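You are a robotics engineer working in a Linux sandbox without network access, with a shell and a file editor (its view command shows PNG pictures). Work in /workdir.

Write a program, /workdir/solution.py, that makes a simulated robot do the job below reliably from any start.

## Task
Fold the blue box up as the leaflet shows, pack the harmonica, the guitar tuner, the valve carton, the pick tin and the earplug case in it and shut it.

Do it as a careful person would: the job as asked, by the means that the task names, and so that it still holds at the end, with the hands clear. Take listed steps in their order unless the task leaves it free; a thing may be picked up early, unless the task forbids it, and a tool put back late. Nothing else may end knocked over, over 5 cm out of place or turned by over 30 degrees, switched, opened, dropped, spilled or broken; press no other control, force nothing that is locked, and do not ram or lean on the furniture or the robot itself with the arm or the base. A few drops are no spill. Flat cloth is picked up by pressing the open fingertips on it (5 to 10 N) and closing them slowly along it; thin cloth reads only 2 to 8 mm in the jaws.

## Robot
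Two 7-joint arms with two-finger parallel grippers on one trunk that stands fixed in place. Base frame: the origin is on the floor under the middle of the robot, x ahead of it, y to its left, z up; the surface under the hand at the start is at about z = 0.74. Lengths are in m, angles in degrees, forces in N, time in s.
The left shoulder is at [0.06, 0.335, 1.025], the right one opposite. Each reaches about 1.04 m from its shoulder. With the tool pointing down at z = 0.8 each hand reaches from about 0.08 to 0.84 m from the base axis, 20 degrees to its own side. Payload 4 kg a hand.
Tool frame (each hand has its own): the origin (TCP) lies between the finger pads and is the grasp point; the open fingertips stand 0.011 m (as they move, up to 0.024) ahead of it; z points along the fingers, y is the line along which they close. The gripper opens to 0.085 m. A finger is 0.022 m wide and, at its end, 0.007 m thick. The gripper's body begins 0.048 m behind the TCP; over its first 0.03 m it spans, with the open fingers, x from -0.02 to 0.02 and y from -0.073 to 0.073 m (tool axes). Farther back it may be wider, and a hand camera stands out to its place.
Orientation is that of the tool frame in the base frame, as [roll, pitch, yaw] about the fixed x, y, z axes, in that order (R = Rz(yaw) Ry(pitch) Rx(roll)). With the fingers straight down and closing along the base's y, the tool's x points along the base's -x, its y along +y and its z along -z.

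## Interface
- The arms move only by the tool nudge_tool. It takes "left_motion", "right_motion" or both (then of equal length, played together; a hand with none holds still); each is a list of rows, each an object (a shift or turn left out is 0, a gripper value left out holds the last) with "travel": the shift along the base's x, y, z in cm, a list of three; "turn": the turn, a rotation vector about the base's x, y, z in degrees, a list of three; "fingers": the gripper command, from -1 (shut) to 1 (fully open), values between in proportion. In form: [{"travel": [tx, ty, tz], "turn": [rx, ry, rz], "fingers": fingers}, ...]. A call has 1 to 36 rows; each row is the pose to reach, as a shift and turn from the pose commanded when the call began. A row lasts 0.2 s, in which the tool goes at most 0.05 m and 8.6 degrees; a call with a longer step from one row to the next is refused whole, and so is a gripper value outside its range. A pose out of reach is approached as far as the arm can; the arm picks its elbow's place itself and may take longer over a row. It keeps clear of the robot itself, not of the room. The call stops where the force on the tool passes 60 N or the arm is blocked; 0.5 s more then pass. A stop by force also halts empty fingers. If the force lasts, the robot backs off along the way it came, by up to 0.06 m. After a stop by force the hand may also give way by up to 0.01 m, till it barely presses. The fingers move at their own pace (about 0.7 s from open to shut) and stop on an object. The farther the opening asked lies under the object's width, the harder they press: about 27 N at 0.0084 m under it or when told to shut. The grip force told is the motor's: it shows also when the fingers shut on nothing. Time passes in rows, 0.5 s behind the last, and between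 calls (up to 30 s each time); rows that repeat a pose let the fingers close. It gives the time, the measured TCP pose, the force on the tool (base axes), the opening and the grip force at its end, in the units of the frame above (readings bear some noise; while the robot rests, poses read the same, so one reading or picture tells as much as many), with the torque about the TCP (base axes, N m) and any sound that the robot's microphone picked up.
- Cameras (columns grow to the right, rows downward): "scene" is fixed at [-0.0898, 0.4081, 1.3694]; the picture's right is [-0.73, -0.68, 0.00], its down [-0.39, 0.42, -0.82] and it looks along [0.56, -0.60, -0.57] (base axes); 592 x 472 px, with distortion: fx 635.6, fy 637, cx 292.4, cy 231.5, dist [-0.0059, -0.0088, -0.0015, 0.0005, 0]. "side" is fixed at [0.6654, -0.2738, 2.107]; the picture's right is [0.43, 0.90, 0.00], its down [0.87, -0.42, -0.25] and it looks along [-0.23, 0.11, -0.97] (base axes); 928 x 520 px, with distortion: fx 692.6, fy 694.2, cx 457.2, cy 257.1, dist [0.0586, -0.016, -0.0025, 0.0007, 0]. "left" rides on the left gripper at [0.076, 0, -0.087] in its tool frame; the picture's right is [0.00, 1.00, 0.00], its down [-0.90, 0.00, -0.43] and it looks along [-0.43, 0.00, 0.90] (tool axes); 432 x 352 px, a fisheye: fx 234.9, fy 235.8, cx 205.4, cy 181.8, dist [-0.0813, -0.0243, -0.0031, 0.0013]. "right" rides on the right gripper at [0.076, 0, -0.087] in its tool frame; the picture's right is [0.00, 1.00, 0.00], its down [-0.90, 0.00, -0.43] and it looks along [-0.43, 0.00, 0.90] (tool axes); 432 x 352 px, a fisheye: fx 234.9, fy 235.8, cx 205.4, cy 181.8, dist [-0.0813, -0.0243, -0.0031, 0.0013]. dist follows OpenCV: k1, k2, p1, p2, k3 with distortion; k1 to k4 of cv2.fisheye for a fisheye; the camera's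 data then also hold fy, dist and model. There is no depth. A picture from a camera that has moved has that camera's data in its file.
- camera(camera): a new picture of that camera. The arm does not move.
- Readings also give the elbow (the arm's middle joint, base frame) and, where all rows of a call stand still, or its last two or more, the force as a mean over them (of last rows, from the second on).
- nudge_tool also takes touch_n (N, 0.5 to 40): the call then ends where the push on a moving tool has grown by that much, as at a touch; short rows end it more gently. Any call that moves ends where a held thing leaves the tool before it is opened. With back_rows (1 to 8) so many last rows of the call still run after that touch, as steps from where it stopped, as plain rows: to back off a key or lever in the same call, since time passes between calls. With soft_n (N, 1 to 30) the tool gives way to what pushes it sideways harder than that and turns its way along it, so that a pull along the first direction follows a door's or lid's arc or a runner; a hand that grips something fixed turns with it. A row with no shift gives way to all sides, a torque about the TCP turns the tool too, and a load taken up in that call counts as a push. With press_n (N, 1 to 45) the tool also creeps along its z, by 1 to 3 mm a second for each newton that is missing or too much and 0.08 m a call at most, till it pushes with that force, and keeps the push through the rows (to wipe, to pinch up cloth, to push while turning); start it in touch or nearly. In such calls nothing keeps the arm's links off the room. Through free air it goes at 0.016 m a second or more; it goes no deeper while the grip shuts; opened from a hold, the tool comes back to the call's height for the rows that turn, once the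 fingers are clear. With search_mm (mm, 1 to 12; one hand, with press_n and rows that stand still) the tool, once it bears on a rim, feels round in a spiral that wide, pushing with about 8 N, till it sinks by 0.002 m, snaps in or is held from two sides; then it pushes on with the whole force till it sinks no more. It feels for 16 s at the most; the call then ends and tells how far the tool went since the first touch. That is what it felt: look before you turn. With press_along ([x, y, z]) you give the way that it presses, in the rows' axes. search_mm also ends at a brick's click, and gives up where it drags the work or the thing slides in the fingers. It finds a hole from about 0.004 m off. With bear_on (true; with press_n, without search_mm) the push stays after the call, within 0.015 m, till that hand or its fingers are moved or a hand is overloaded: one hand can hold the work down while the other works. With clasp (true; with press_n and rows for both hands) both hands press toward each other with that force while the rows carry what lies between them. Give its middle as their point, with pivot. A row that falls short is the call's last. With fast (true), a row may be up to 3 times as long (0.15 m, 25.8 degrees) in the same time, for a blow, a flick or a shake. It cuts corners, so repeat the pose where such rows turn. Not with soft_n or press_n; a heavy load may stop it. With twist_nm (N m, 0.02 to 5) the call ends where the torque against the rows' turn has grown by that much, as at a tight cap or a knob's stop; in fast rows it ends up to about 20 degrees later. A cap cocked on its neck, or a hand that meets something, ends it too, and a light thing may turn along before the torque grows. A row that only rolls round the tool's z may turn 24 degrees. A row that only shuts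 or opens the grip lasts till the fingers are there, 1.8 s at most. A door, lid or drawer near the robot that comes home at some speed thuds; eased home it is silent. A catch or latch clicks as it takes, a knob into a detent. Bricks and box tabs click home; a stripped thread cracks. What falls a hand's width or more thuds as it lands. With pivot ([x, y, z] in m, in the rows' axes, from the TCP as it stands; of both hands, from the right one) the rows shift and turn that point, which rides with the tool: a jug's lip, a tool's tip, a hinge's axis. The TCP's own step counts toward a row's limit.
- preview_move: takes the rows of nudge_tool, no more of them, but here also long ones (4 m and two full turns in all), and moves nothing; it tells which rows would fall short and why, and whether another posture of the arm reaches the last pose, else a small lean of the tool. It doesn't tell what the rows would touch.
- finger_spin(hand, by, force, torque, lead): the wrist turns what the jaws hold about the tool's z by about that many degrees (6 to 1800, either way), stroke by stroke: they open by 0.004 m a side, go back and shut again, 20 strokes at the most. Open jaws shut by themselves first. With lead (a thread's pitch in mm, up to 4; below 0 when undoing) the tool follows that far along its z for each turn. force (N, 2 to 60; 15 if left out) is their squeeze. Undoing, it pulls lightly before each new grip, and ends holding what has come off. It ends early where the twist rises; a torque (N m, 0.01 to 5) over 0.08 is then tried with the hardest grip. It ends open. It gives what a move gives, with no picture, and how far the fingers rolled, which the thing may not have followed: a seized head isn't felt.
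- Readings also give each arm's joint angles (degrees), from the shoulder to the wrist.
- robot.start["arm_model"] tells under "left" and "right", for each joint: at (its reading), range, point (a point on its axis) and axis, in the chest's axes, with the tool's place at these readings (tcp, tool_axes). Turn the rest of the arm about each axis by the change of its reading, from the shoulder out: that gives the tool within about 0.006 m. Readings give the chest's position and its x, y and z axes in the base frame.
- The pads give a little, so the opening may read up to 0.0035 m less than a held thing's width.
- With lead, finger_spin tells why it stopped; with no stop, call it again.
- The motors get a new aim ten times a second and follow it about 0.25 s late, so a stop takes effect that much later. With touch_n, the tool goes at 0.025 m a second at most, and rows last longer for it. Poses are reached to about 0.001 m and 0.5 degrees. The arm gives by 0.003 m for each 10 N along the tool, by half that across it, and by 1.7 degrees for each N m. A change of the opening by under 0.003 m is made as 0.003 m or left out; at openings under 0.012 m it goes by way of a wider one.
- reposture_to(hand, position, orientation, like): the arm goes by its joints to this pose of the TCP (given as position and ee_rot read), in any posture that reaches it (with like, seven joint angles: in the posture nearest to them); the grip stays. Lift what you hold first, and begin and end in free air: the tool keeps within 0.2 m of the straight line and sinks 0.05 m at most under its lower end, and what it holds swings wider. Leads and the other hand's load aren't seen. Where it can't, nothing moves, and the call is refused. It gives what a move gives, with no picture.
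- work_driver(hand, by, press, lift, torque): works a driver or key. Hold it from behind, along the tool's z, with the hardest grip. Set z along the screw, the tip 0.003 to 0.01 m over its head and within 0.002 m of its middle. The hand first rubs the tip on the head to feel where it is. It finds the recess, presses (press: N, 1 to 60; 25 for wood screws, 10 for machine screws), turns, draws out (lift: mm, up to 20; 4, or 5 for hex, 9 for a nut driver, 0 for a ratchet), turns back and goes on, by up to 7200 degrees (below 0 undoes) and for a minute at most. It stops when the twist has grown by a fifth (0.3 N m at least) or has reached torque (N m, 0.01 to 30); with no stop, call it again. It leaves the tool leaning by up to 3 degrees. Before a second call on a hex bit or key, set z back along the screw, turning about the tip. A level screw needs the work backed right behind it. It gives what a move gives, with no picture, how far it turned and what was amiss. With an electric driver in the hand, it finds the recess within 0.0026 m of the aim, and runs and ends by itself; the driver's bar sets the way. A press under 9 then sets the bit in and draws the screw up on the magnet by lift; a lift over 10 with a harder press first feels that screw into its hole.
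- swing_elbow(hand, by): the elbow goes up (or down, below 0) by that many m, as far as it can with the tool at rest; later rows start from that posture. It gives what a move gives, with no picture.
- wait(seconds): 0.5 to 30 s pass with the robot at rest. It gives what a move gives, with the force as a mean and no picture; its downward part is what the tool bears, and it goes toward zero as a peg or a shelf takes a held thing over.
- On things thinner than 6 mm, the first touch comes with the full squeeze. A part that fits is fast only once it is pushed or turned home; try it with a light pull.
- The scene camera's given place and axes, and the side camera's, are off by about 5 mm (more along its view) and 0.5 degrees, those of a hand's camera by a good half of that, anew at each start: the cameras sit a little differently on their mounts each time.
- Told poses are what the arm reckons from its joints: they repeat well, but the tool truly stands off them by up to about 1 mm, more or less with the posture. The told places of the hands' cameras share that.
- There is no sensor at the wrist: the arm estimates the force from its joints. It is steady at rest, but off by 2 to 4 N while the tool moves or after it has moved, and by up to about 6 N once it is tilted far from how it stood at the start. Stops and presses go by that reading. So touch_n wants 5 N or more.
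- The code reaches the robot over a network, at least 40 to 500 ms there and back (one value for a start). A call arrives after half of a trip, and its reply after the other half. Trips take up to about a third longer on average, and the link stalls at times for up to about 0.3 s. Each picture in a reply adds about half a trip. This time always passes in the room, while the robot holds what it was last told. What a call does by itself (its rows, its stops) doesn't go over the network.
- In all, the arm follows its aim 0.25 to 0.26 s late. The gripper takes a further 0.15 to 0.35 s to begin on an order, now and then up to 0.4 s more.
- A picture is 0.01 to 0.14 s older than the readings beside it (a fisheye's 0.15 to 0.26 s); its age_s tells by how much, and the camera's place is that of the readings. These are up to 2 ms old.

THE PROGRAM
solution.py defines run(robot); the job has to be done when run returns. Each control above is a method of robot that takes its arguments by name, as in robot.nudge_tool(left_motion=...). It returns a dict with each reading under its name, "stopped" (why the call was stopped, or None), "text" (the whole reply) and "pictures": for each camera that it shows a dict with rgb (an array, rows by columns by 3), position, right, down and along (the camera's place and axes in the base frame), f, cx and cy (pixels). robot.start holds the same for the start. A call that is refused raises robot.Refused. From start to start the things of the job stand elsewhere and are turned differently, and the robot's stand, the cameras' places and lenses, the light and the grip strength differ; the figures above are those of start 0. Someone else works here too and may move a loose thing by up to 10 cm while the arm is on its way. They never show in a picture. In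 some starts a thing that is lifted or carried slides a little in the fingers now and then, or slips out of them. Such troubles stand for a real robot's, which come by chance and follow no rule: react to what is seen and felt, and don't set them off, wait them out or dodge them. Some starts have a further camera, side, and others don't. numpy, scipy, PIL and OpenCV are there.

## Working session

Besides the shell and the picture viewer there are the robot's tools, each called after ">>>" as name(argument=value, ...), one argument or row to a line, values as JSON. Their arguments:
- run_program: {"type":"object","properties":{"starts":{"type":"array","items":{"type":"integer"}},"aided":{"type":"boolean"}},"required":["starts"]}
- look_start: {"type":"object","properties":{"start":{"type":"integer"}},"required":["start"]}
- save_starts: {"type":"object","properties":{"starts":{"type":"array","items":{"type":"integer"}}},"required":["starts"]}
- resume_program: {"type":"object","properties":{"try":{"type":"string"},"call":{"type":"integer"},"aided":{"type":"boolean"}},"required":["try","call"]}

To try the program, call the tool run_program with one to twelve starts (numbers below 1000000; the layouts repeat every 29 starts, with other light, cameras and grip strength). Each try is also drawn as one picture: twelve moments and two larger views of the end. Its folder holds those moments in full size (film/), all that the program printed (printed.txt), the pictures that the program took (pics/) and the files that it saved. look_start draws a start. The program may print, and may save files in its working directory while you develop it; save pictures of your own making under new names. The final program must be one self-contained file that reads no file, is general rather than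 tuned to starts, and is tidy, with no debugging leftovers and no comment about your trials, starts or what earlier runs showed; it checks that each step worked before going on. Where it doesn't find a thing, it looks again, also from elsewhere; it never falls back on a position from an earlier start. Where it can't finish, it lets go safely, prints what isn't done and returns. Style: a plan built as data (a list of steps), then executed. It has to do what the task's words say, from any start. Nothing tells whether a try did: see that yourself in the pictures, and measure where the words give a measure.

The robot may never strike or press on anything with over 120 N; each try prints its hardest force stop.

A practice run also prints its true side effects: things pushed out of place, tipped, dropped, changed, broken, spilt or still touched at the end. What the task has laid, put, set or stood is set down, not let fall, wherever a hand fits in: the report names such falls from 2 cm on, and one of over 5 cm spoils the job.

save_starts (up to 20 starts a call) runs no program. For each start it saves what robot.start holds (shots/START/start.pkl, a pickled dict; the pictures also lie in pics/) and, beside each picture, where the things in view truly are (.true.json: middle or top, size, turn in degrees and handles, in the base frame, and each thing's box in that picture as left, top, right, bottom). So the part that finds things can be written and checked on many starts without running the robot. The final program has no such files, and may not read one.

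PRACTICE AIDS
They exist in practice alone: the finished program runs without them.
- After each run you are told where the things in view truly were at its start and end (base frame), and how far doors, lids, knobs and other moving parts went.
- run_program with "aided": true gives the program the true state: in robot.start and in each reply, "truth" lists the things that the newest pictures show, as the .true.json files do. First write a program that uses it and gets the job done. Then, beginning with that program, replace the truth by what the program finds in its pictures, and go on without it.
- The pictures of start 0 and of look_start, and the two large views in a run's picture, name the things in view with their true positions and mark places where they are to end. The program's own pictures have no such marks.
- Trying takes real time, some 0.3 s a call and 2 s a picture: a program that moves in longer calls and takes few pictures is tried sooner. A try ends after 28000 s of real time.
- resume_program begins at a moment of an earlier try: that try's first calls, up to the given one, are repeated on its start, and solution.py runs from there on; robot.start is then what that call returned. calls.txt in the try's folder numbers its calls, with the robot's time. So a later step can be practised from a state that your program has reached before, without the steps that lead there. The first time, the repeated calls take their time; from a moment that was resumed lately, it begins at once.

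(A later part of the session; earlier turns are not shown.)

View /workdir/w/a.png

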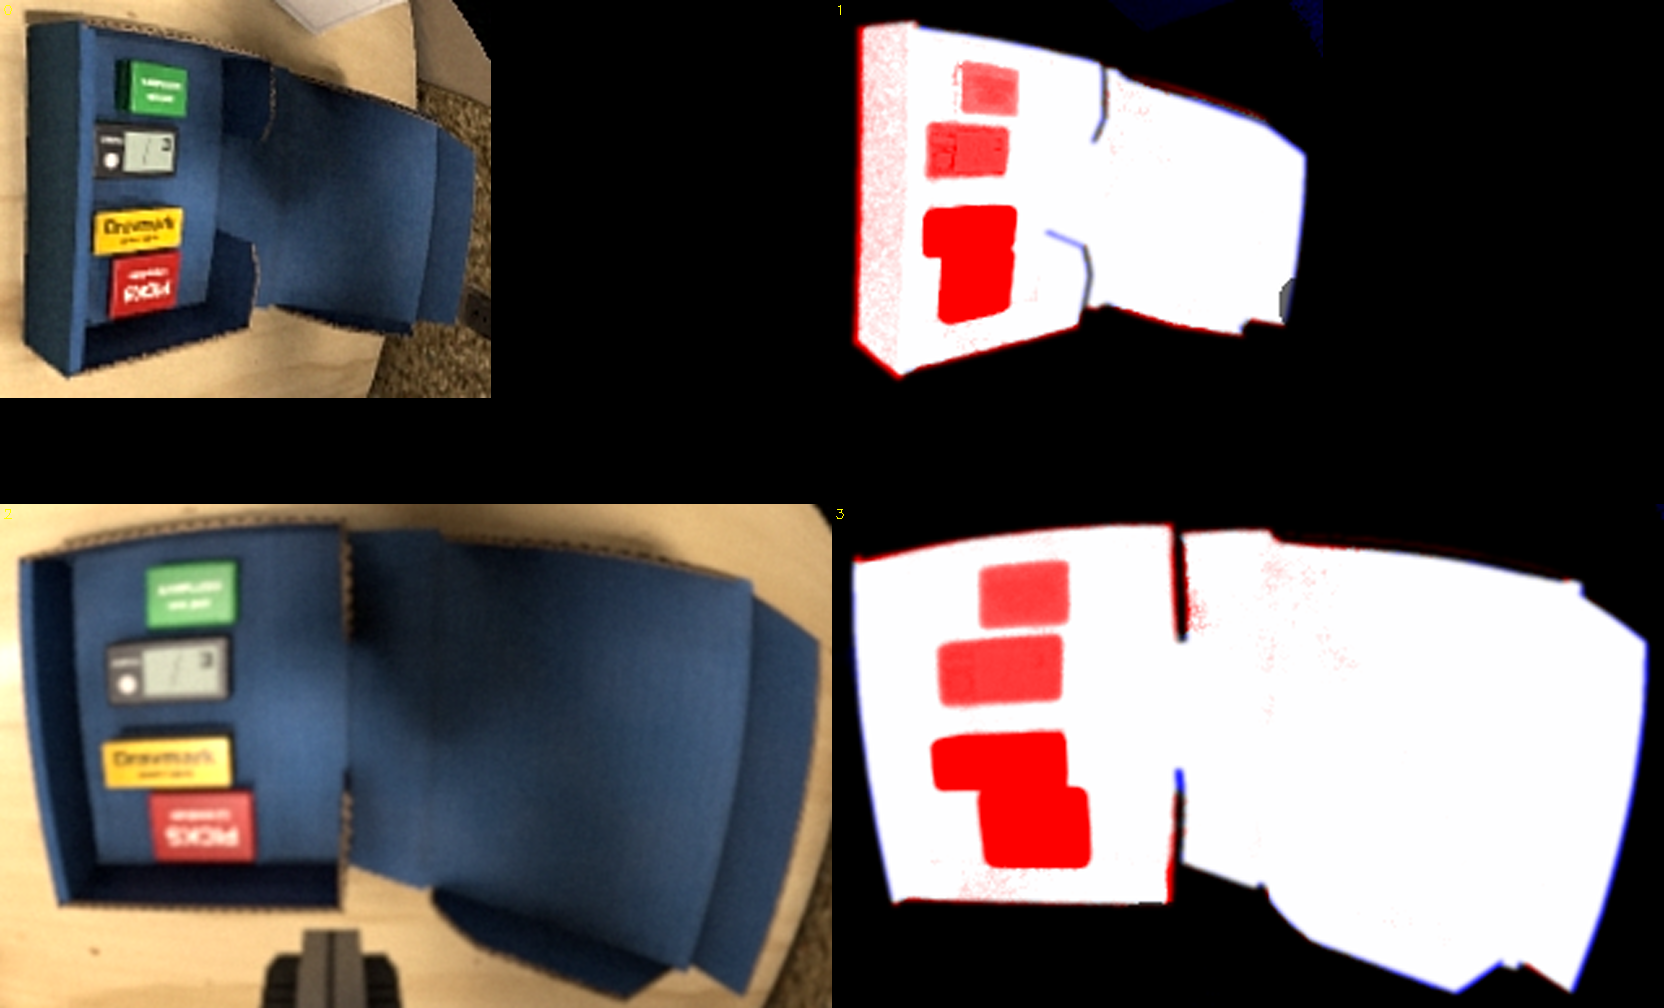

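```bash
cd /workdir/w; wc -l m*.py; cat m1_rig.py m2_vision.py
```

```text
  274 m1_rig.py
  304 m2_vision.py
   84 m3_things.py
  202 m4_job.py
  221 m5_fold.py
   81 m6_pack.py
   94 m7_plan.py
   15 mont.py
 1275 total
"""Folds a roll-end mailer box from its flat blank, packs five things in it and shuts it.

Lengths are in mm and angles in degrees. The box frame has its origin on the table under
the middle of the box's floor, x toward the near side wall, y toward the lid and z up.
"""
import cv2
import numpy as np
from scipy.optimize import least_squares
from scipy.spatial.transform import Rotation

LEFT, RIGHT = "left", "right"
HANDS = (LEFT, RIGHT)
OTHER = {LEFT: RIGHT, RIGHT: LEFT}
X, Y, Z = np.eye(3)


class Failed(Exception):
    """A step could not be done."""


def vec(*values):
    return np.array(values, float)


def unit(v):
    return np.asarray(v, float) / np.linalg.norm(v)


def sin(degrees):
    return np.sin(np.radians(degrees))


def cos(degrees):
    return np.cos(np.radians(degrees))


def wrap(degrees, period=360.0):
    return (degrees + period / 2) % period - period / 2


def turn(axis, degrees):
    return Rotation.from_rotvec(unit(axis) * np.radians(degrees)).as_matrix()


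def rotvec(matrix):
    return Rotation.from_matrix(matrix).as_rotvec(degrees=True)


def from_rotvec(degrees):
    return Rotation.from_rotvec(degrees, degrees=True).as_matrix()


def upright(x_axis, lean=(0, 0)):
    """Tool axes for fingers that point down, the wrist leaning by the given (x, y) degrees."""
    x_axis = unit(x_axis)
    axes = np.column_stack([x_axis, np.cross(-Z, x_axis), -Z])
    return from_rotvec(np.cross(Z, vec(lean[0], lean[1], 0))) @ axes


def heading_and_lean(axes):
    """The inverse of upright."""
    up = -axes[:, 2]
    lean = up[:2] / max(np.linalg.norm(up[:2]), 1e-9) * np.degrees(np.arccos(np.clip(up[2], -1, 1)))
    x_axis = from_rotvec(-np.cross(Z, vec(*lean, 0))) @ axes[:, 0]
    return np.degrees(np.arctan2(x_axis[1], x_axis[0])), lean


class Frame:
    """A place and heading on the table."""

    def __init__(self, origin, yaw):
        self.origin, self.yaw, self.axes = vec(*origin), float(yaw), turn(Z, yaw)

    def world(self, points):
        return np.asarray(points, float) @ self.axes.T + self.origin

    def local(self, points):
        return (np.asarray(points, float) - self.origin) @ self.axes

    def moved(self, shift, yaw=0.0):
        return Frame(self.world(vec(shift[0], shift[1], 0)), self.yaw + yaw)


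# ---------------------------------------------------------------------------- the robot

FULL_OPENING = 85.0
FINGER_HALF_WIDTH = 11.0
FINGER_THICKNESS = 7.0
TIP_TO_WRIST = 333.0
CAMERA_FROM_TIP = vec(76, 0, -111)
EASY_REACH = (256.0, 708.0)  # from the shoulder to the wrist
FULL_REACH = (249.0, 725.0)
JOINT_GIVE = vec(1.07, 1.07, 1.07, 1.07, 1.5, 1.5, 1.5)  # mrad for each N m
SLACK_ROLL = {LEFT: -15.0, RIGHT: 18.0}  # the tool's heading, against the arm's, with the last joint centred


def tip_ahead(opening):
    """How far the fingertips stand ahead of the TCP."""
    return np.sqrt(57.5 ** 2 - (opening / 2 - 5.6) ** 2) - 33.0


class Arm:
    """One arm's commanded pose, last readings and kinematics, in the base frame."""

    def __init__(self, name, start):
        self.name = name
        self.model = start["arm_model"][name]
        self.shoulder = (vec(*start["chest position"]) + self.model["point"][1]) * 1000
        self.read(start)
        self.aim_tcp, self.aim_axes, self.aim_opening = self.tcp, self.axes, min(self.opening, FULL_OPENING)

    def read(self, reply):
        self.tcp = vec(*reply[self.name + "_position"]) * 1000
        self.axes = Rotation.from_euler("xyz", reply[self.name + "_ee_rot"], degrees=True).as_matrix()
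        self.force = vec(*reply[self.name + "_force"])
        self.opening = reply[self.name + "_grip_width"] * 1000
        self.joints = vec(*reply[self.name + "_joint angles"])
        self.elbow = vec(*reply[self.name + "_elbow"]) * 1000

    @property
    def tip(self):
        return self.tcp + self.axes[:, 2] * tip_ahead(self.opening)

    @property
    def aim_tip(self):
        return self.aim_tcp + self.aim_axes[:, 2] * tip_ahead(self.aim_opening)

    def finger_balls(self):
        """Balls (x, y, z, radius) that cover the fingers."""
        half, ahead = self.opening / 2, tip_ahead(self.opening)
        links = ((half + 3, ahead - 6, 14), (half + 5, ahead - 22, 17), (half + 14, ahead - 42, 21),
                 (half / 2 + 36, -35, 22), (half / 4 + 50, -54, 20), (25, -55, 32))
        return [vec(*self.tcp + self.axes @ (0, side * y, z), radius) for side in (1, -1) for y, z, radius in links]

    def balls(self):
        """Balls that cover the arm from the fingertips to the elbow."""
        body = ((0, -90, 58), (76, -100, 40), (0, -145, 65), (0, -200, 75), (0, -255, 80))
        forearm = np.linspace(self.tip - self.axes[:, 2] * TIP_TO_WRIST, self.elbow, 7)
        return (self.finger_balls() + [vec(*self.tcp + self.axes @ (x, 0, z), radius) for x, z, radius in body]
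                + [vec(*point, 85) for point in forearm])

    def give(self, force):
        """How far the fingertip yields to a force on it, in the arm's present posture."""
        points, axes = np.vstack([self.model["point"], self.model["tcp"]]), np.array(self.model["axis"], float)
        for k, angle in enumerate(self.joints - self.model["at"]):
            spin = turn(axes[k], angle)
            points[k + 1:] = points[k] + (points[k + 1:] - points[k]) @ spin.T
            axes[k + 1:] = axes[k + 1:] @ spin.T
        levers, along = np.cross(axes, points[-1] - points[:-1]), self.axes[:, 2]
        return levers.T @ (JOINT_GIVE * (levers @ force)) + 0.11 * force + 0.2 * along * (along @ force)

    def stretch(self, tips, axes):
        """The distance from the shoulder to the wrist."""
        return np.linalg.norm(tips - axes[:, 2] * TIP_TO_WRIST - self.shoulder, axis=-1)

    def overreach(self, tips, axes, reach=EASY_REACH):
        """By how much the wrist would be too far from the shoulder, or too near, at the worst of the points."""
        stretches = self.stretch(tips, axes)
        return np.max(np.abs(stretches - np.clip(stretches, *reach)))

    def slack_heading(self, tip, axes):
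        out = tip - axes[:, 2] * TIP_TO_WRIST - self.shoulder
        return np.degrees(np.arctan2(out[1], out[0])) + SLACK_ROLL[self.name]

    def roll(self, tip, axes):
        """About how far the last joint stands off the middle of its range."""
        return wrap(heading_and_lean(axes)[0] - self.slack_heading(tip, axes))

    def within_reach(self, tips, axes, about=None, reach=EASY_REACH):
        """The given tool axes, tilted (about an axis, if one is given) no more than the wrist needs at these points."""
        if not self.overreach(tips, axes, reach):
            return axes
        about = np.cross(Z, np.atleast_2d(tips).mean(axis=0) - self.shoulder) if about is None else about
        return min((turn(about, sign * angle) @ axes for angle in range(0, 41) for sign in (1, -1)),
                   key=lambda option: self.overreach(tips, option, reach))

    def viewpoint(self, target, x_axis, height):
        """The pose from which the hand's camera sees the target clear of the fingers, from that far above."""
        about = np.cross(Z, target - self.shoulder)
        for angle in range(0, -61, -2):
            axes = turn(about, angle) @ upright(x_axis)
            tip = target + axes @ (vec(0.2 * height, 0, -height) - CAMERA_FROM_TIP)
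            if self.stretch(tip, axes) < EASY_REACH[1] - 15:
                break
        return tip, self.within_reach(tip, axes)

    def halfway(self, first, second):
        """The pose between two others by which the last joint keeps off its stop."""
        lean = (heading_and_lean(first[1])[1] + heading_and_lean(second[1])[1]) / 2
        a, b = (self.slack_heading(*pose) + self.roll(*pose) for pose in (first, second))
        tip, middle = (first[0] + second[0]) / 2, (a + b) / 2
        return tip, self.within_reach(tip, upright(vec(cos(middle), sin(middle), 0), lean))


class Rig:
    """Moves the fingertips along paths. A waypoint is (tip, tool axes, opening); None keeps a value."""

    def __init__(self, robot):
        self.robot = robot
        self.arms = {name: Arm(name, robot.start) for name in HANDS}
        self.mounts = {name: np.zeros(7) for name in HANDS}
        self.sounds = []

    def call(self, control, **arguments):
        reply = getattr(self.robot, control)(**arguments)
        if LEFT + "_position" in reply:
            for arm in self.arms.values():
                arm.read(reply)
        self.sounds += [line for line in reply["text"].splitlines() if line.startswith("heard")]
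        return reply

    def wait(self, seconds):
        self.call("wait", seconds=seconds)

    def view(self, hand):
        """A picture from that hand's camera, once the arm has come to rest."""
        self.wait(0.5)
        picture = self.robot.camera(camera=hand)["pictures"][hand]
        return View(picture, self.mounts[hand], self.arms[hand].finger_balls() + self.arms[OTHER[hand]].balls())

    def reposture(self, hand, tip, axes, like):
        arm = self.arms[hand]
        tcp = tip - axes[:, 2] * tip_ahead(arm.aim_opening)
        self.call("reposture_to", hand=hand, position=(tcp / 1000).tolist(), like=list(like),
                  orientation=Rotation.from_matrix(axes).as_euler("xyz", degrees=True).tolist())
        arm.aim_tcp, arm.aim_axes = arm.tcp, arm.axes

    def rows(self, hand, path, step):
        arm = self.arms[hand]
        tcp, axes, opening = arm.aim_tcp, arm.aim_axes, arm.aim_opening
        rows = []
        for waypoint in path:
            tip, new_axes, new_opening = (list(waypoint) + [None, None])[:3]
            opening = opening if new_opening is None else new_opening
            ahead = tip_ahead(opening)
            start = tcp + axes[:, 2] * ahead
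            tip = start if tip is None else tip
            new_axes = arm.within_reach(tip, axes if new_axes is None else new_axes, reach=FULL_REACH)
            spin = rotvec(new_axes @ axes.T)
            length = np.linalg.norm(tip - start) + np.radians(np.linalg.norm(spin)) * ahead
            count = max(1, int(np.ceil(max(length / step, np.linalg.norm(spin) / 8.0))))
            for part in np.arange(1, count + 1) / count:
                row_axes = from_rotvec(spin * part) @ axes
                rows.append((start + (tip - start) * part - row_axes[:, 2] * ahead, row_axes, opening))
            tcp, axes = rows[-1][:2]
        return rows

    def move(self, paths, step=45.0, **options):
        """Plays the hands' paths together. Returns why the motion stopped early, or None."""
        rows = {hand: self.rows(hand, path, step) for hand, path in paths.items()}
        count = max(map(len, rows.values()))
        for first in range(0, count, 36):
            parts = {hand: [r[min(k, len(r) - 1)] for k in range(first, min(first + 36, count))]
                     for hand, r in rows.items()}
            motions = {hand + "_motion": [self.row(self.arms[hand], *row) for row in part]
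                       for hand, part in parts.items()}
            reply = self.call("nudge_tool", **motions, **options)
            stopped = reply["stopped"] or ("out of reach" if "out of reach" in reply["text"] else None)
            for hand, part in parts.items():
                arm = self.arms[hand]
                arm.aim_tcp, arm.aim_axes, arm.aim_opening = part[-1]
            if stopped:
                for hand, arm in self.arms.items():
                    if reply["stopped"] or hand + " hand out of reach" in reply["text"]:
                        arm.aim_tcp, arm.aim_axes = arm.tcp, arm.axes
                return stopped
        return None

    @staticmethod
    def row(arm, tcp, axes, opening):
        return {"travel": ((tcp - arm.aim_tcp) / 10).tolist(),
                "turn": rotvec(axes @ arm.aim_axes.T).tolist(),
                "fingers": float(np.clip(2 * opening / FULL_OPENING - 1, -1, 1))}



# ---------------------------------------------------------------------------- the box as a model

TABLE = 740.0
BOARD = 3.2


class Panel:
    """One panel of the blank. Its outline and crease are given as they lie in the flat blank."""

    def __init__(self, parent, hinge, out, corners):
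        self.parent, self.hinge, self.out = parent, vec(*hinge, BOARD / 2), vec(*out, 0)
        self.corners = vec(*corners)
        ends = np.roll(self.corners, -1, axis=0)
        self.outline = np.vstack([np.linspace(a, b, int(np.linalg.norm(b - a) // 14) + 1, endpoint=False)
                                  for a, b in zip(self.corners, ends)])

    def on_crease(self, points):
        return np.abs((points - self.hinge[:2]) @ self.out[:2]) < (0.01 if self.parent else 0)

    def holds(self, points):
        """Which of the flat points lie within the outline, which is convex."""
        sides = np.roll(self.corners, -1, axis=0) - self.corners
        offsets = points[:, None] - self.corners
        turns = sides[:, 0] * offsets[..., 1] - sides[:, 1] * offsets[..., 0]
        return (turns > 0).all(axis=1) | (turns < 0).all(axis=1)


def mirrored(half):
    return list(half) + [(-x, y) for x, y in half[::-1]]


def blank_panels():
    panels = {
        "floor": Panel(None, (0, 0), (0, 0), mirrored([(96.6, -81.6), (96.6, 81.6)])),
        "front wall": Panel("floor", (0, -81.6), (0, -1), mirrored([(98.2, -81.6), (98.2, -134.6)])),
        "wall top": Panel("front wall", (0, -134.6), (0, -1), mirrored([(93, -134.6), (93, -141.4)])),
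        "inner wall": Panel("wall top", (0, -141.4), (0, -1), mirrored([(92.5, -141.4), (90, -192.8)])),
        "back wall": Panel("floor", (0, 81.6), (0, 1), mirrored([(96, 81.6), (96, 134.8)])),
        "lid": Panel("back wall", (0, 134.8), (0, 1), mirrored([(92, 134.8), (92, 288)])),
        "flap": Panel("lid", (0, 288), (0, 1), mirrored([(87, 288), (75, 332.5)]))}
    for name, sx in (("near", 1), ("far", -1)):
        def at(*corners):
            return [(sx * x, y) for x, y in corners]
        side = name + " side"
        panels[side] = Panel("floor", (sx * 96.6, 0), (sx, 0), at((96.6, -78.2), (149.6, -78.2), (149.6, 78.2), (96.6, 78.2)))
        for end, sy in (("front", -1), ("back", 1)):
            ear = [(x, sy * y) for x, y in ((99.8, 78.2), (148, 78.2), (148, 119), (138.5, 137), (99.8, 137))]
            panels[f"{name} {end} ear"] = Panel(side, (0, sy * 78.2), (0, sy), at(*ear))
        panels[name + " wing"] = Panel("lid", (sx * 92, 0), (sx, 0), at(
            (92, 141), (101, 145), (113, 155), (125, 170), (137, 190), (137, 263), (92, 279)))
    return panels


PANELS = blank_panels()
SLOTS = vec(*[[(sx * x, y, BOARD) for x, y in ((35, -77), (71.5, -77), (71.5, -72.4), (35, -72.4))] for sx in (1, -1)])


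def cut_edges(name):
    """Which stretches of a panel's outline are cut, and show brown, and not creased."""
    starts = PANELS[name].outline
    ends = np.roll(starts, -1, axis=0)
    creases = [panel for other, panel in PANELS.items() if name in (other, panel.parent)]
    return ~np.any([panel.on_crease(starts) & panel.on_crease(ends) for panel in creases], axis=0)


CUT = {name: cut_edges(name) for name in PANELS}


def place_panels(frame, angles):
    """Each panel's rotation and shift from the flat blank into the base frame."""
    places = {}
    for name, panel in PANELS.items():
        axes, shift = places.get(panel.parent, (frame.axes, frame.origin))
        if angles.get(name):
            fold = turn(np.cross(panel.out, Z), angles[name])
            axes, shift = axes @ fold, shift + axes @ (panel.hinge - fold @ panel.hinge)
        places[name] = axes, shift
    return places


# ---------------------------------------------------------------------------- seeing

MOUNT_DOUBT = vec(3, 3, 3, 0.3, 0.3, 0.3, 0.5)
WOOD = (0.15, -0.35)  # log(red / green) and log(blue / green) of the table top


def ramp(values, zero, one):
    return np.clip((values - zero) / (one - zero), 0, 1).astype(np.float32)


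class View:
    """A hand camera's picture.

    The mount holds what the camera's told place is off by (shift, turn), and how far blur moves edges.
    The blockers are balls (x, y, z, radius) that cover the robot's own arms.
    """

    def __init__(self, picture, mount, blockers):
        self.rgb = np.asarray(picture["rgb"], np.float32)
        self.lens = {key: picture[key] for key in ("f", "fy", "cx", "cy", "dist")}
        self.told = vec(*picture["position"]) * 1000, np.column_stack([picture[k] for k in ("right", "down", "along")])
        self.mount = mount
        red, blue = self.rgb[..., 0], self.rgb[..., 2]
        self.blue = np.clip(((blue - red) / (blue + red + 12) - 0.03) / 0.36 + 0.5, 0, 1)
        self.clear = self.unblocked(blockers)
        self.logs = np.log(self.rgb + 8)
        redness, blueness = self.logs[..., 0] - self.logs[..., 1], self.logs[..., 2] - self.logs[..., 1]
        warm = self.clear & (abs(red - 165) < 75) & (np.hypot(redness - WOOD[0], blueness - WOOD[1]) < 0.15)
        wood = (np.median(redness[warm]), np.median(blueness[warm])) if warm.sum() > 2000 else WOOD
        self.hue = np.float32(redness - wood[0]), np.float32(blueness - wood[1])
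        self.wood = self.near_hue(0, 0, 0.15) * ramp(red, 85, 115)
        self.bare = np.maximum(self.near_hue(0, 0, 0.17) * ramp(red, 25, 45), ramp(red, 215, 240))

    def near_hue(self, redness, blueness, spread):
        return ramp(np.hypot(self.hue[0] - redness, self.hue[1] - blueness), 1.3 * spread, 0.7 * spread)

    def place(self):
        position, axes = self.told
        return position + axes @ self.mount[:3], axes @ from_rotvec(self.mount[3:6])

    def spread(self, angle):
        return angle * np.polyval(list(self.lens["dist"])[::-1] + [1.0], angle ** 2)

    def project(self, points):
        position, axes = self.place()
        local = (points - position) @ axes
        off = np.maximum(np.hypot(local[..., 0], local[..., 1]), 1e-9)
        scale = self.spread(np.minimum(np.arctan2(off, local[..., 2]), 1.3)) / off
        lens = self.lens
        return local[..., :2] * scale[..., None] * (lens["f"], lens["fy"]) + (lens["cx"], lens["cy"])

    def unblocked(self, blockers):
        lens, (position, axes) = self.lens, self.place()
        rows, columns = np.indices(self.blue.shape)
        flat = np.dstack([(columns - lens["cx"]) / lens["f"], (rows - lens["cy"]) / lens["fy"]])
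        off = np.maximum(np.linalg.norm(flat, axis=2), 1e-9)
        angle = np.interp(off, self.spread(np.linspace(0, 1.3, 99)), np.linspace(0, 1.3, 99))
        rays = np.dstack([flat * (np.sin(angle) / off)[..., None], np.cos(angle)]) @ axes.T
        clear = (angle < 1.08) & (rows > 1) & (columns > 1) & (rows < rows.max() - 1) & (columns < columns.max() - 1)
        for ball in blockers:
            toward_ball = ball[:3] - position
            clear &= rays @ toward_ball < np.sqrt(max(toward_ball @ toward_ball - ball[3] ** 2, 1.0))
        return clear

    def sample(self, image, points):
        """The image's values at points of the room, and whether each point is in sight."""
        pixels = self.project(points).astype(np.float32)
        return (cv2.remap(image, pixels, None, cv2.INTER_LINEAR),
                cv2.remap(self.clear.astype(np.uint8), pixels, None, cv2.INTER_NEAREST) > 0)

    def rims(self, frame, angles):
        """The stretches of each panel's cut edges that this camera sees."""
        eye, places, seen = self.place()[0], place_panels(frame, angles), {}
        for name, (axes, shift) in places.items():
            starts = PANELS[name].outline
            ends = np.roll(starts, -1, axis=0)
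            middles, outward = (starts + ends) / 2, (ends - starts) @ [[0, -1], [1, 0]]
            outward *= np.sign(np.sum(outward * (middles - starts.mean(axis=0)), axis=1))[:, None]
            facing = np.sum(outward * (((eye - shift) @ axes)[:2] - middles), axis=1) > 0
            rolled_in = name.endswith("front ear") and angles.get("wall top", 0) > 60
            index = np.flatnonzero(CUT[name] & facing & (not rolled_in))
            points = np.column_stack([middles[index], np.full(len(index), BOARD / 2)]) @ axes.T + shift
            for other, (other_axes, other_shift) in places.items():
                if other != name and len(index):
                    near, far = (eye - other_shift) @ other_axes, (points - other_shift) @ other_axes
                    face = BOARD if near[2] > BOARD / 2 else 0.0
                    with np.errstate(all="ignore"):
                        part = (face - near[2]) / (far[:, 2] - near[2])
                        hidden = (part > 0) & (part < 1) & PANELS[other].holds((near + part[:, None] * (far - near))[:, :2])
                    index, points = index[~hidden], points[~hidden]
            seen[name] = index
        return seen

    def drawn(self, frame, angles, rims=None, fine=3):
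        """How blue each pixel would be if the box stood so."""
        rims = self.rims(frame, angles) if rims is None else rims
        canvas, eye, brown = np.zeros(np.multiply(self.blue.shape, fine), np.uint8), self.place()[0], []

        def pixels(points):
            return np.rint(((self.project(points) + 0.5) * fine - 0.5) * 16).astype(np.int32)
        for name, (axes, shift) in place_panels(frame, angles).items():
            flat = PANELS[name].outline @ axes[:, :2].T + shift
            faces = pixels(np.stack([flat, flat + axes[:, 2] * BOARD]))
            ends = np.roll(faces, -1, axis=1)
            edges = np.stack([faces[0], ends[0], ends[1], faces[1]], axis=1)
            for polygon in [faces[int((eye - shift) @ axes[:, 2] > BOARD / 2)], *edges[~CUT[name]]]:
                cv2.fillPoly(canvas, [polygon], 255, shift=4)
            brown += list(edges[rims[name]])
        if angles.get("front wall", 0) < 20:
            brown += list(pixels(frame.world(SLOTS)))
        for polygon in brown:
            cv2.fillPoly(canvas, [polygon], 0, shift=4)
        share = cv2.resize(canvas, self.blue.shape[::-1], interpolation=cv2.INTER_AREA).astype(np.float32) / 255
        share = cv2.GaussianBlur(share, (0, 0), 0.9)
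        return share / (share + np.float32(np.exp(self.mount[6])) * (1 - share))

    def misfit(self, frame, angles):
        return float(np.sum(np.square(self.drawn(frame, angles) - self.blue)[self.clear]))

    def outline_error(self, frame, angles):
        """The share of the pixels along the drawn outline that have the wrong colour."""
        drawn = self.drawn(frame, angles)
        band = self.clear & (cv2.morphologyEx(np.uint8(drawn > 0.5), cv2.MORPH_GRADIENT, np.ones((9, 9))) > 0)
        return float(np.abs(drawn - self.blue)[band].mean()) if band.sum() > 500 else 1.0


def fit_box(views, frame, angles, free=(), mounts=(), blurs=(4, 2, 1, 0.5, 0.5)):
    """Adjusts the box's place, the free creases' angles and the given mounts until drawing and pictures agree."""
    angles = dict(angles)
    steps = np.concatenate([vec(0.6, 0.6, 0.25), np.full(len(free), 1.0)] + [MOUNT_DOUBT / 3] * len(mounts))
    doubts = np.concatenate([vec(50, 50, 20), np.full(len(free), 5.0)] + [MOUNT_DOUBT] * len(mounts))
    values = np.concatenate([vec(*frame.origin[:2], frame.yaw), [angles.get(name, 0.0) for name in free], *mounts])
    expected = np.where(np.arange(len(values)) < 3 + len(free), values, 0.0)

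    def adopt(values):
        angles.update(zip(free, values[3:].tolist()))
        for k, mount in enumerate(mounts):
            mount[:] = values[3 + len(free) + 7 * k:][:7]
        return Frame((values[0], values[1], TABLE), values[2])

    for blur in blurs:
        normal, pull = np.diag(doubts ** -2), (expected - values) / doubts ** 2
        for view in views:
            rims = view.rims(adopt(values), angles)
            mask = view.clear.astype(np.float32)

            def gap(values):
                return cv2.GaussianBlur((view.drawn(adopt(values), angles, rims) - view.blue) * mask, (0, 0), blur)
            middle = gap(values)
            weight = (mask * 0.05 / (1 + np.square(middle / 0.3)) ** 2).ravel()
            slopes = np.zeros((len(values), middle.size), np.float32)
            for k, step in enumerate(np.diag(steps)):
                if k < 3 + len(free) or mounts[(k - 3 - len(free)) // 7] is view.mount:
                    slopes[k] = (gap(values + step) - gap(values - step)).ravel() / (2 * steps[k])
            normal += (slopes * weight) @ slopes.T
            pull -= slopes @ (weight * middle.ravel())
        values = values + np.linalg.solve(normal, pull)
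    return adopt(values), angles



def scan_creases(views, frame, guesses, names):
    """The angles that suit the pictures best, found by swinging the named creases from each first guess."""
    def misfit(angles):
        return sum(view.misfit(frame, angles) for view in views)
    results = []
    for angles in guesses:
        for name in names * min(len(names), 2):
            angles = min([angles] + [{**angles, name: float(angle)} for angle in range(0, 121, 8)], key=misfit)
        results.append(angles)
    return min(results, key=misfit)


CELL = 4.0
GRID = np.dstack(np.meshgrid(np.arange(40, 1000, CELL), np.arange(-800, 600, CELL), [TABLE], indexing="ij"))


def search_box(views, angles, yaws):
    """The box's rough place: where its outline from above best covers what is blue on the table."""
    samples = [view.sample(view.blue, GRID) for view in views]
    blue = sum((2 * value - 1) * seen for value, seen in samples) / np.maximum(sum(seen for _, seen in samples), 1)
    best, reach = (-np.inf, None), 95
    for yaw in yaws:
        shape = np.zeros((2 * reach + 1, 2 * reach + 1), np.float32)
        for name, (axes, shift) in place_panels(Frame((0, 0, 0), yaw), angles).items():
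            corners = (PANELS[name].corners @ axes[:, :2].T + shift)[:, 1::-1] / CELL + reach
            cv2.fillPoly(shape, [np.rint(corners).astype(np.int32)], 1.0)
        shape = 2 * shape - cv2.dilate(shape, np.ones((13, 13)))
        scores = cv2.filter2D(blue.astype(np.float32), -1, shape, borderType=cv2.BORDER_CONSTANT)
        cell = np.unravel_index(np.argmax(scores), scores.shape)
        if scores[cell] > best[0]:
            best = scores[cell], Frame(GRID[cell], yaw)
    return best[1]


def map_table(views, frame):
    """For each cell of the grid, how far it is from being bare table (0 to 1). The flat blank counts as bare."""
    samples = [view.sample(view.wood, GRID) for view in views]
    wood = sum(value * seen for value, seen in samples) / np.maximum(sum(seen for _, seen in samples), 1)
    flat = frame.local(GRID).reshape(-1, 3)[:, :2]
    blank = np.any([panel.holds(flat) for panel in PANELS.values()], axis=0).reshape(wood.shape)
    bare = (wood > 0.4) | (cv2.dilate(np.uint8(blank), np.ones((7, 7))) > 0)
    return cv2.GaussianBlur(cv2.morphologyEx(np.float32(~bare), cv2.MORPH_OPEN, np.ones((5, 5))), (0, 0), 1.0)


def best_place(obstacles, zones, strain, present):
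    """The place for the box that best keeps its zones (x0, x1, y0, y1, weight) on bare table and the strain low.

    The present place is kept if it is nearly as good.
    """
    spots = [np.dstack(np.meshgrid(np.arange(x0, x1 + 1, 6), np.arange(y0, y1 + 1, 6), [0])).reshape(-1, 3)
             for x0, x1, y0, y1, _ in zones]
    points, weights = np.vstack(spots), np.repeat([zone[4] for zone in zones], list(map(len, spots)))

    def cost(frame):
        cells = np.rint((frame.world(points) - GRID[0, 0])[:, :2] / CELL).astype(int)
        rows, columns = np.clip(cells, 0, np.subtract(obstacles.shape, 1)).T
        return obstacles[rows, columns] @ weights + strain(frame)
    best = min((Frame((x, y, TABLE), yaw) for x in range(320, 620, 15) for y in range(-360, 0, 15)
                for yaw in range(168, 205, 6)), key=cost)
    best = min((best.moved((x, y), yaw) for x in range(-12, 13, 4) for y in range(-12, 13, 4) for yaw in (-3, 0, 3)), key=cost)
    return present if cost(present) < cost(best) + 0.8 else best
```

```bash
cd /workdir/w; cat m3_things.py m4_job.py
```

```text
# ---------------------------------------------------------------------------- the things to pack

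def grey(view):
    return view.near_hue(-0.12, 0.23, 0.15)


def red(view):
    return ramp(view.hue[0], 0.05, 0.3) * ramp(view.hue[1], -0.15, 0.0)


def green(view):
    return ramp(view.hue[0], -0.2, -0.35) * ramp(view.hue[1], 0.25, 0.12)


def yellow(view):
    return ramp(view.hue[1], -0.1, -0.35) * ramp(abs(view.hue[0] - 0.05), 0.25, 0.15)


class Thing:
    """Size is given along the tool's x, between the jaws and upward."""

    def __init__(self, size, colour):
        self.size, self.colour = vec(*size), colour


THINGS = {"guitar tuner": Thing((70, 36, 17), grey),
          "valve carton": Thing((70, 25, 25), yellow),
          "pick tin": Thing((41, 59, 18), red),
          "earplug case": Thing((34, 48, 19), green),
          "harmonica": Thing((102, 28, 19), grey)}


def match_block(view, colour, size, around, reach, turns, cell):
    """The best place, near a frame and level with it, for the top of a block of that colour. Returns (score, frame).

    A place scores by the colour of the top, by all four edges being sharp and by bare table or card around it.
    """
    half = int((reach + max(size) / 2 + 12) / cell)
    steps = np.arange(-half, half + 1) * cell
    plane = np.dstack(np.meshgrid(steps, steps, [0.0]))
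    top, seen = view.sample(np.dstack([view.logs, colour(view)]), around.world(plane))
    foot = view.sample(view.logs, around.world(plane - Z * size[2]))[0]
    ground = view.sample(np.maximum(view.bare, view.blue), around.world(plane))[0]
    layers = top[..., :3].copy(), foot, top[..., 3].copy(), ground, cv2.erode(np.float32(seen), np.ones((3, 3)))
    within = np.hypot(plane[..., 0], plane[..., 1]) <= reach
    best = (0.0, around)

    def total(image, window, shift):
        summed = cv2.boxFilter(image, -1, tuple(int(side / cell) | 1 for side in window), normalize=False)
        return cv2.warpAffine(summed, np.column_stack([np.eye(2), -shift[:2] / cell]), seen.shape)

    def mean(image, sight, window, shift):
        count = total(sight, window, shift)
        unseen = np.maximum(0.6 * np.prod(np.maximum(window, cell) / cell) - count, 1e-3)
        return np.maximum(total(image * sight, window, shift) + 0.3 * unseen, 0) / (count + unseen)

    def edges(image):
        slopes = [np.linalg.norm(cv2.Sobel(image, -1, *order, scale=1 / (8 * cell)), axis=2) for order in ((1, 0), (0, 1))]
        return [ramp(across - along, 0.02, 0.25 / cell) for across, along in (slopes, slopes[::-1])]

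    for angle in turns:
        frame, spin = around.moved((0, 0), angle), cv2.getRotationMatrix2D((half, half), float(angle), 1.0)
        top, foot, tint, ground, sight = (cv2.warpAffine(layer, spin, seen.shape) for layer in layers)
        eye = frame.local(view.place()[0])
        score, margin = np.sqrt(mean(tint, sight, size[:2], np.zeros(2))), 0.0
        for axis, upper, lower in zip((X, Y), edges(top), edges(foot)):
            span = (size * (1 - axis))[:2]
            for out in (axis, -axis):
                edge = np.maximum(upper, lower * ((eye - plane) @ out > 0))
                score *= mean(edge, sight, 0.8 * span, out * size / 2) ** 0.5
                margin += mean(ground, sight, span + 8 * axis[:2], out * (size / 2 + 8)) / 4
        score *= np.sqrt(margin) * within
        cell_index = np.unravel_index(np.argmax(score), score.shape)
        if score[cell_index] > best[0]:
            best = float(score[cell_index]), frame.moved(plane[cell_index])
    return best


def find_thing(view, thing, around, reach):
    """Where the thing's top is, within reach of a point at that height. Returns (score, frame)."""
    score, rough = match_block(view, thing.colour, thing.size, Frame(around, 0), reach, range(0, 180, 6), 2.0)
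    return score, match_block(view, thing.colour, thing.size, rough, 5, np.arange(-6, 6.1, 1.0), 0.7)[1]


# ---------------------------------------------------------------------------- points on the folding box

LID = 153.2


def toward(angle):
    """The direction in which the back wall or the lid points when it has risen by that angle."""
    return Y * cos(angle) + Z * sin(angle)


def forward(angle):
    """The same for the front wall."""
    return Z * sin(angle) - Y * cos(angle)


def on_lid(back, lid, radius, off=0.0):
    """A point off the lid's middle plane, for given angles of the back wall and the lid."""
    return vec(0, 81.6, BOARD / 2) + 53.2 * toward(back) + radius * toward(back + lid) + off * toward(back + lid - 90)


def on_flap(back, lid, flap, radius):
    """A point on the tuck flap's outer face."""
    total = back + lid + flap
    return on_lid(back, lid, LID) + radius * toward(total) + BOARD / 2 * toward(total - 90)


def on_inner_wall(roll, radius):
    """A point on the inner wall's outer face, with the front wall upright and the roll turned in by that angle."""
    return (vec(0, -81.6, 53 + BOARD / 2) + 6.8 * forward(90 + roll / 2) + radius * forward(90 + roll)
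            + BOARD / 2 * forward(roll))


def tip_drop(axes):
    """How far the closed fingers' lowest corner lies under the middle of their tip."""
    return FINGER_HALF_WIDTH * abs(axes[2, 0]) + 4.0 * abs(axes[2, 1])


def corner_offset(axes, out):
    """From the closed fingers' lower edge that faces against `out` to the middle of their tip."""
    return out * FINGER_HALF_WIDTH * abs(axes[:, 0] @ out) + Z * tip_drop(axes)


def corner_pose(point, axes, out):
    """The pose that has that edge of the fingers at the point."""
    return point + corner_offset(axes, out), axes


def jaws(outer, inner):
    """The waypoint that has the two fingertips at these points of the box's middle plane."""
    across = inner - outer
    return (outer + inner) / 2, upright(-X, (0, -np.degrees(np.arctan2(across[2], across[1])))), np.linalg.norm(across)


# ---------------------------------------------------------------------------- moving about the box

SAFE_HEIGHT = 110.0
HOME = {LEFT: (vec(480, 200, 990), upright(-Y), (-15, 28, -45, 82, 20, 76, 60)),
        RIGHT: (vec(480, -230, 990), upright(Y), (-20, 28, -50, 85, 22, 76, 60))}
LOOKOUT = {LEFT: (vec(10, -210, 200), upright(-X, (0, -25))), RIGHT: (vec(10, 70, 220), upright(-X))}
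RIGHT_ASIDE = vec(10, 270, 240), upright(-X)


class Bench:
    """The two hands, working in the box frame, and what is known of the box."""

    def __init__(self, robot):
        self.rig = Rig(robot)
        self.arms = self.rig.arms
        self.box = Frame((0, 0, TABLE), 0)
        self.angles = {}
        self.views = []

    def tip(self, hand):
        return self.box.local(self.arms[hand].tip)

    def aim(self, hand):
        return self.box.local(self.arms[hand].aim_tip)

    def axes(self, hand):
        return self.box.axes.T @ self.arms[hand].aim_axes

    def force(self, hand):
        return self.arms[hand].force @ self.box.axes

    def give(self, hand, force):
        return self.arms[hand].give(self.box.axes @ force) @ self.box.axes

    def angle(self, crease):
        return self.angles.get(crease, 0.0)

    def reachable(self, hand, tips, axes, about=None):
        about = None if about is None else self.box.axes @ about
        return self.box.axes.T @ self.arms[hand].within_reach(self.box.world(tips), self.box.axes @ axes, about)

    def attempt(self, paths, step=45.0, **options):
        """Plays paths given in the box frame. Returns why the motion stopped early, or None."""
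        def placed(tip, axes=None, opening=None):
            return (None if tip is None else self.box.world(tip),
                    None if axes is None else self.box.axes @ axes, opening)
        return self.rig.move({hand: [placed(*w) for w in path] for hand, path in paths.items()}, step, **options)

    def go(self, hand, path, step=45.0):
        stopped = self.attempt({hand: path}, step)
        if stopped:
            raise Failed(f"the {hand} hand was stopped: {stopped}")

    def over(self, hand, tip, axes, opening=0.0, height=SAFE_HEIGHT):
        """A path that rises, crosses above the box and comes down to the given pose."""
        poses = []
        for spot, tool in ((self.tip(hand), self.axes(hand)), (tip, axes)):
            spot = vec(spot[0], spot[1], max(spot[2], height))
            poses.append((spot, self.reachable(hand, spot, tool)))
        middle, tool = self.arms[hand].halfway(*((self.box.world(s), self.box.axes @ t) for s, t in poses))
        ease_off = [(self.tip(hand),)] * 2 if np.linalg.norm(self.tip(hand) - self.aim(hand)) > 4 else []
        return ease_off + [poses[0], (self.box.local(middle), self.box.axes.T @ tool, opening), poses[1], (tip, axes)]

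    def hover(self, hand, tip, axes, opening=0.0, height=SAFE_HEIGHT):
        self.go(hand, self.over(hand, tip, self.reachable(hand, tip, axes), opening, height))

    # -- looking

    def view_of(self, hand, target, x_axis, height, opening=0.0):
        tip, axes = self.arms[hand].viewpoint(self.box.world(target), self.box.axes @ x_axis, height)
        self.hover(hand, self.box.local(tip), self.box.axes.T @ axes, opening)
        return self.rig.view(hand)

    def stand_back(self):
        """Takes both hands off the box, to where their cameras see all of it."""
        for hand in HANDS:
            tip, axes = LOOKOUT[hand]
            height = 160 if self.angle("back wall") > 10 else SAFE_HEIGHT
            if self.arms[hand].opening > self.arms[hand].aim_opening + 1.5:
                self.attempt({hand: [(self.tip(hand), None, 70.0)] * 4})
            for _ in range(3):
                if not self.attempt({hand: self.over(hand, tip, self.reachable(hand, tip, axes), 0.0, height)}):
                    break

    def inspect(self, watched, implied):
        """Measures the box's place and all its folds anew.

        The watched creases may stand at any angle. The implied ones have their given angles if the step has worked.
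        """
        hoped = {**self.angles, **implied, **{name: np.mean(bounds) for name, bounds in watched.items()}}
        for _ in range(3):
            self.stand_back()
            self.views = [self.rig.view(hand) for hand in HANDS]
            guesses = [hoped, self.angles] if implied or len(watched) > 1 else [hoped]
            angles = scan_creases(self.views, self.box, guesses, list(watched))
            box, angles = fit_box(self.views, self.box, angles, list(angles))
            if max(view.outline_error(box, angles) for view in self.views) < 0.25:
                self.box, self.angles = box, angles
                return
            rough = search_box(self.views, angles, self.box.yaw + np.arange(-40, 41, 4))
            self.box = fit_box(self.views, rough, angles, blurs=(8, 6, 4, 2, 1))[0]
        raise Failed("the pictures do not show the box as expected")

    # -- pressing

    def above_floor(self, hand, spot, lean):
        axes = self.reachable(hand, vec(*spot, BOARD), upright(-X, lean))
        self.go(hand, self.over(hand, vec(*spot, BOARD + 8 + tip_drop(axes)), axes))

    def bear(self, hand, force):
        """Presses the fingertips down on the card under them."""
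        idle, tip = self.force(hand)[2], self.aim(hand)
        tip[2] = BOARD + tip_drop(self.axes(hand))
        give = self.give(hand, Z)
        force = min(force, 29.0 / np.linalg.norm(give))
        self.go(hand, [(tip,), (tip - give * force,)], step=6)
        if self.force(hand)[2] - idle < 0.6 * force:
            raise Failed("nothing bears the hand")

    def take_places(self, worker, pose, spot, lean, force=40.0):
        """Brings the worker to its pose and has the other hand hold the card down at the spot."""
        for hand in (RIGHT, LEFT):
            if hand == worker:
                self.go(hand, self.over(hand, *pose))
            else:
                self.above_floor(hand, spot, lean)
        self.bear(OTHER[worker], force)

    def push_through(self, hand, points, axes, out, step):
        self.go(hand, [corner_pose(point, axes, out) for point in points], step)

    def press_edge(self, hand, edge, out, force):
        """Slides the fingertip along the table against a panel's cut edge until it pushes hard enough.

        Returns how far the aim then lies from the edge, and the force that the idle arm reads.
        """
        spot = edge + corner_offset(self.axes(hand), out)
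        self.go(hand, [(spot + out * 7 + Z * 3,)], step=15)
        idle = self.force(hand)
        down, inward = -self.give(hand, Z * 7), -self.give(hand, out)
        self.go(hand, [(spot + out * 7 + down,), (spot + down,), (spot + down + inward * force - out * 2,)], step=4)
        for _ in range(4):
            missing = force - (self.force(hand) - idle) @ out
            if missing < 2.0:
                break
            self.go(hand, [(self.aim(hand) + (inward - out * 0.2) * missing,)], step=5)
        return self.aim(hand) - down - spot, idle
```

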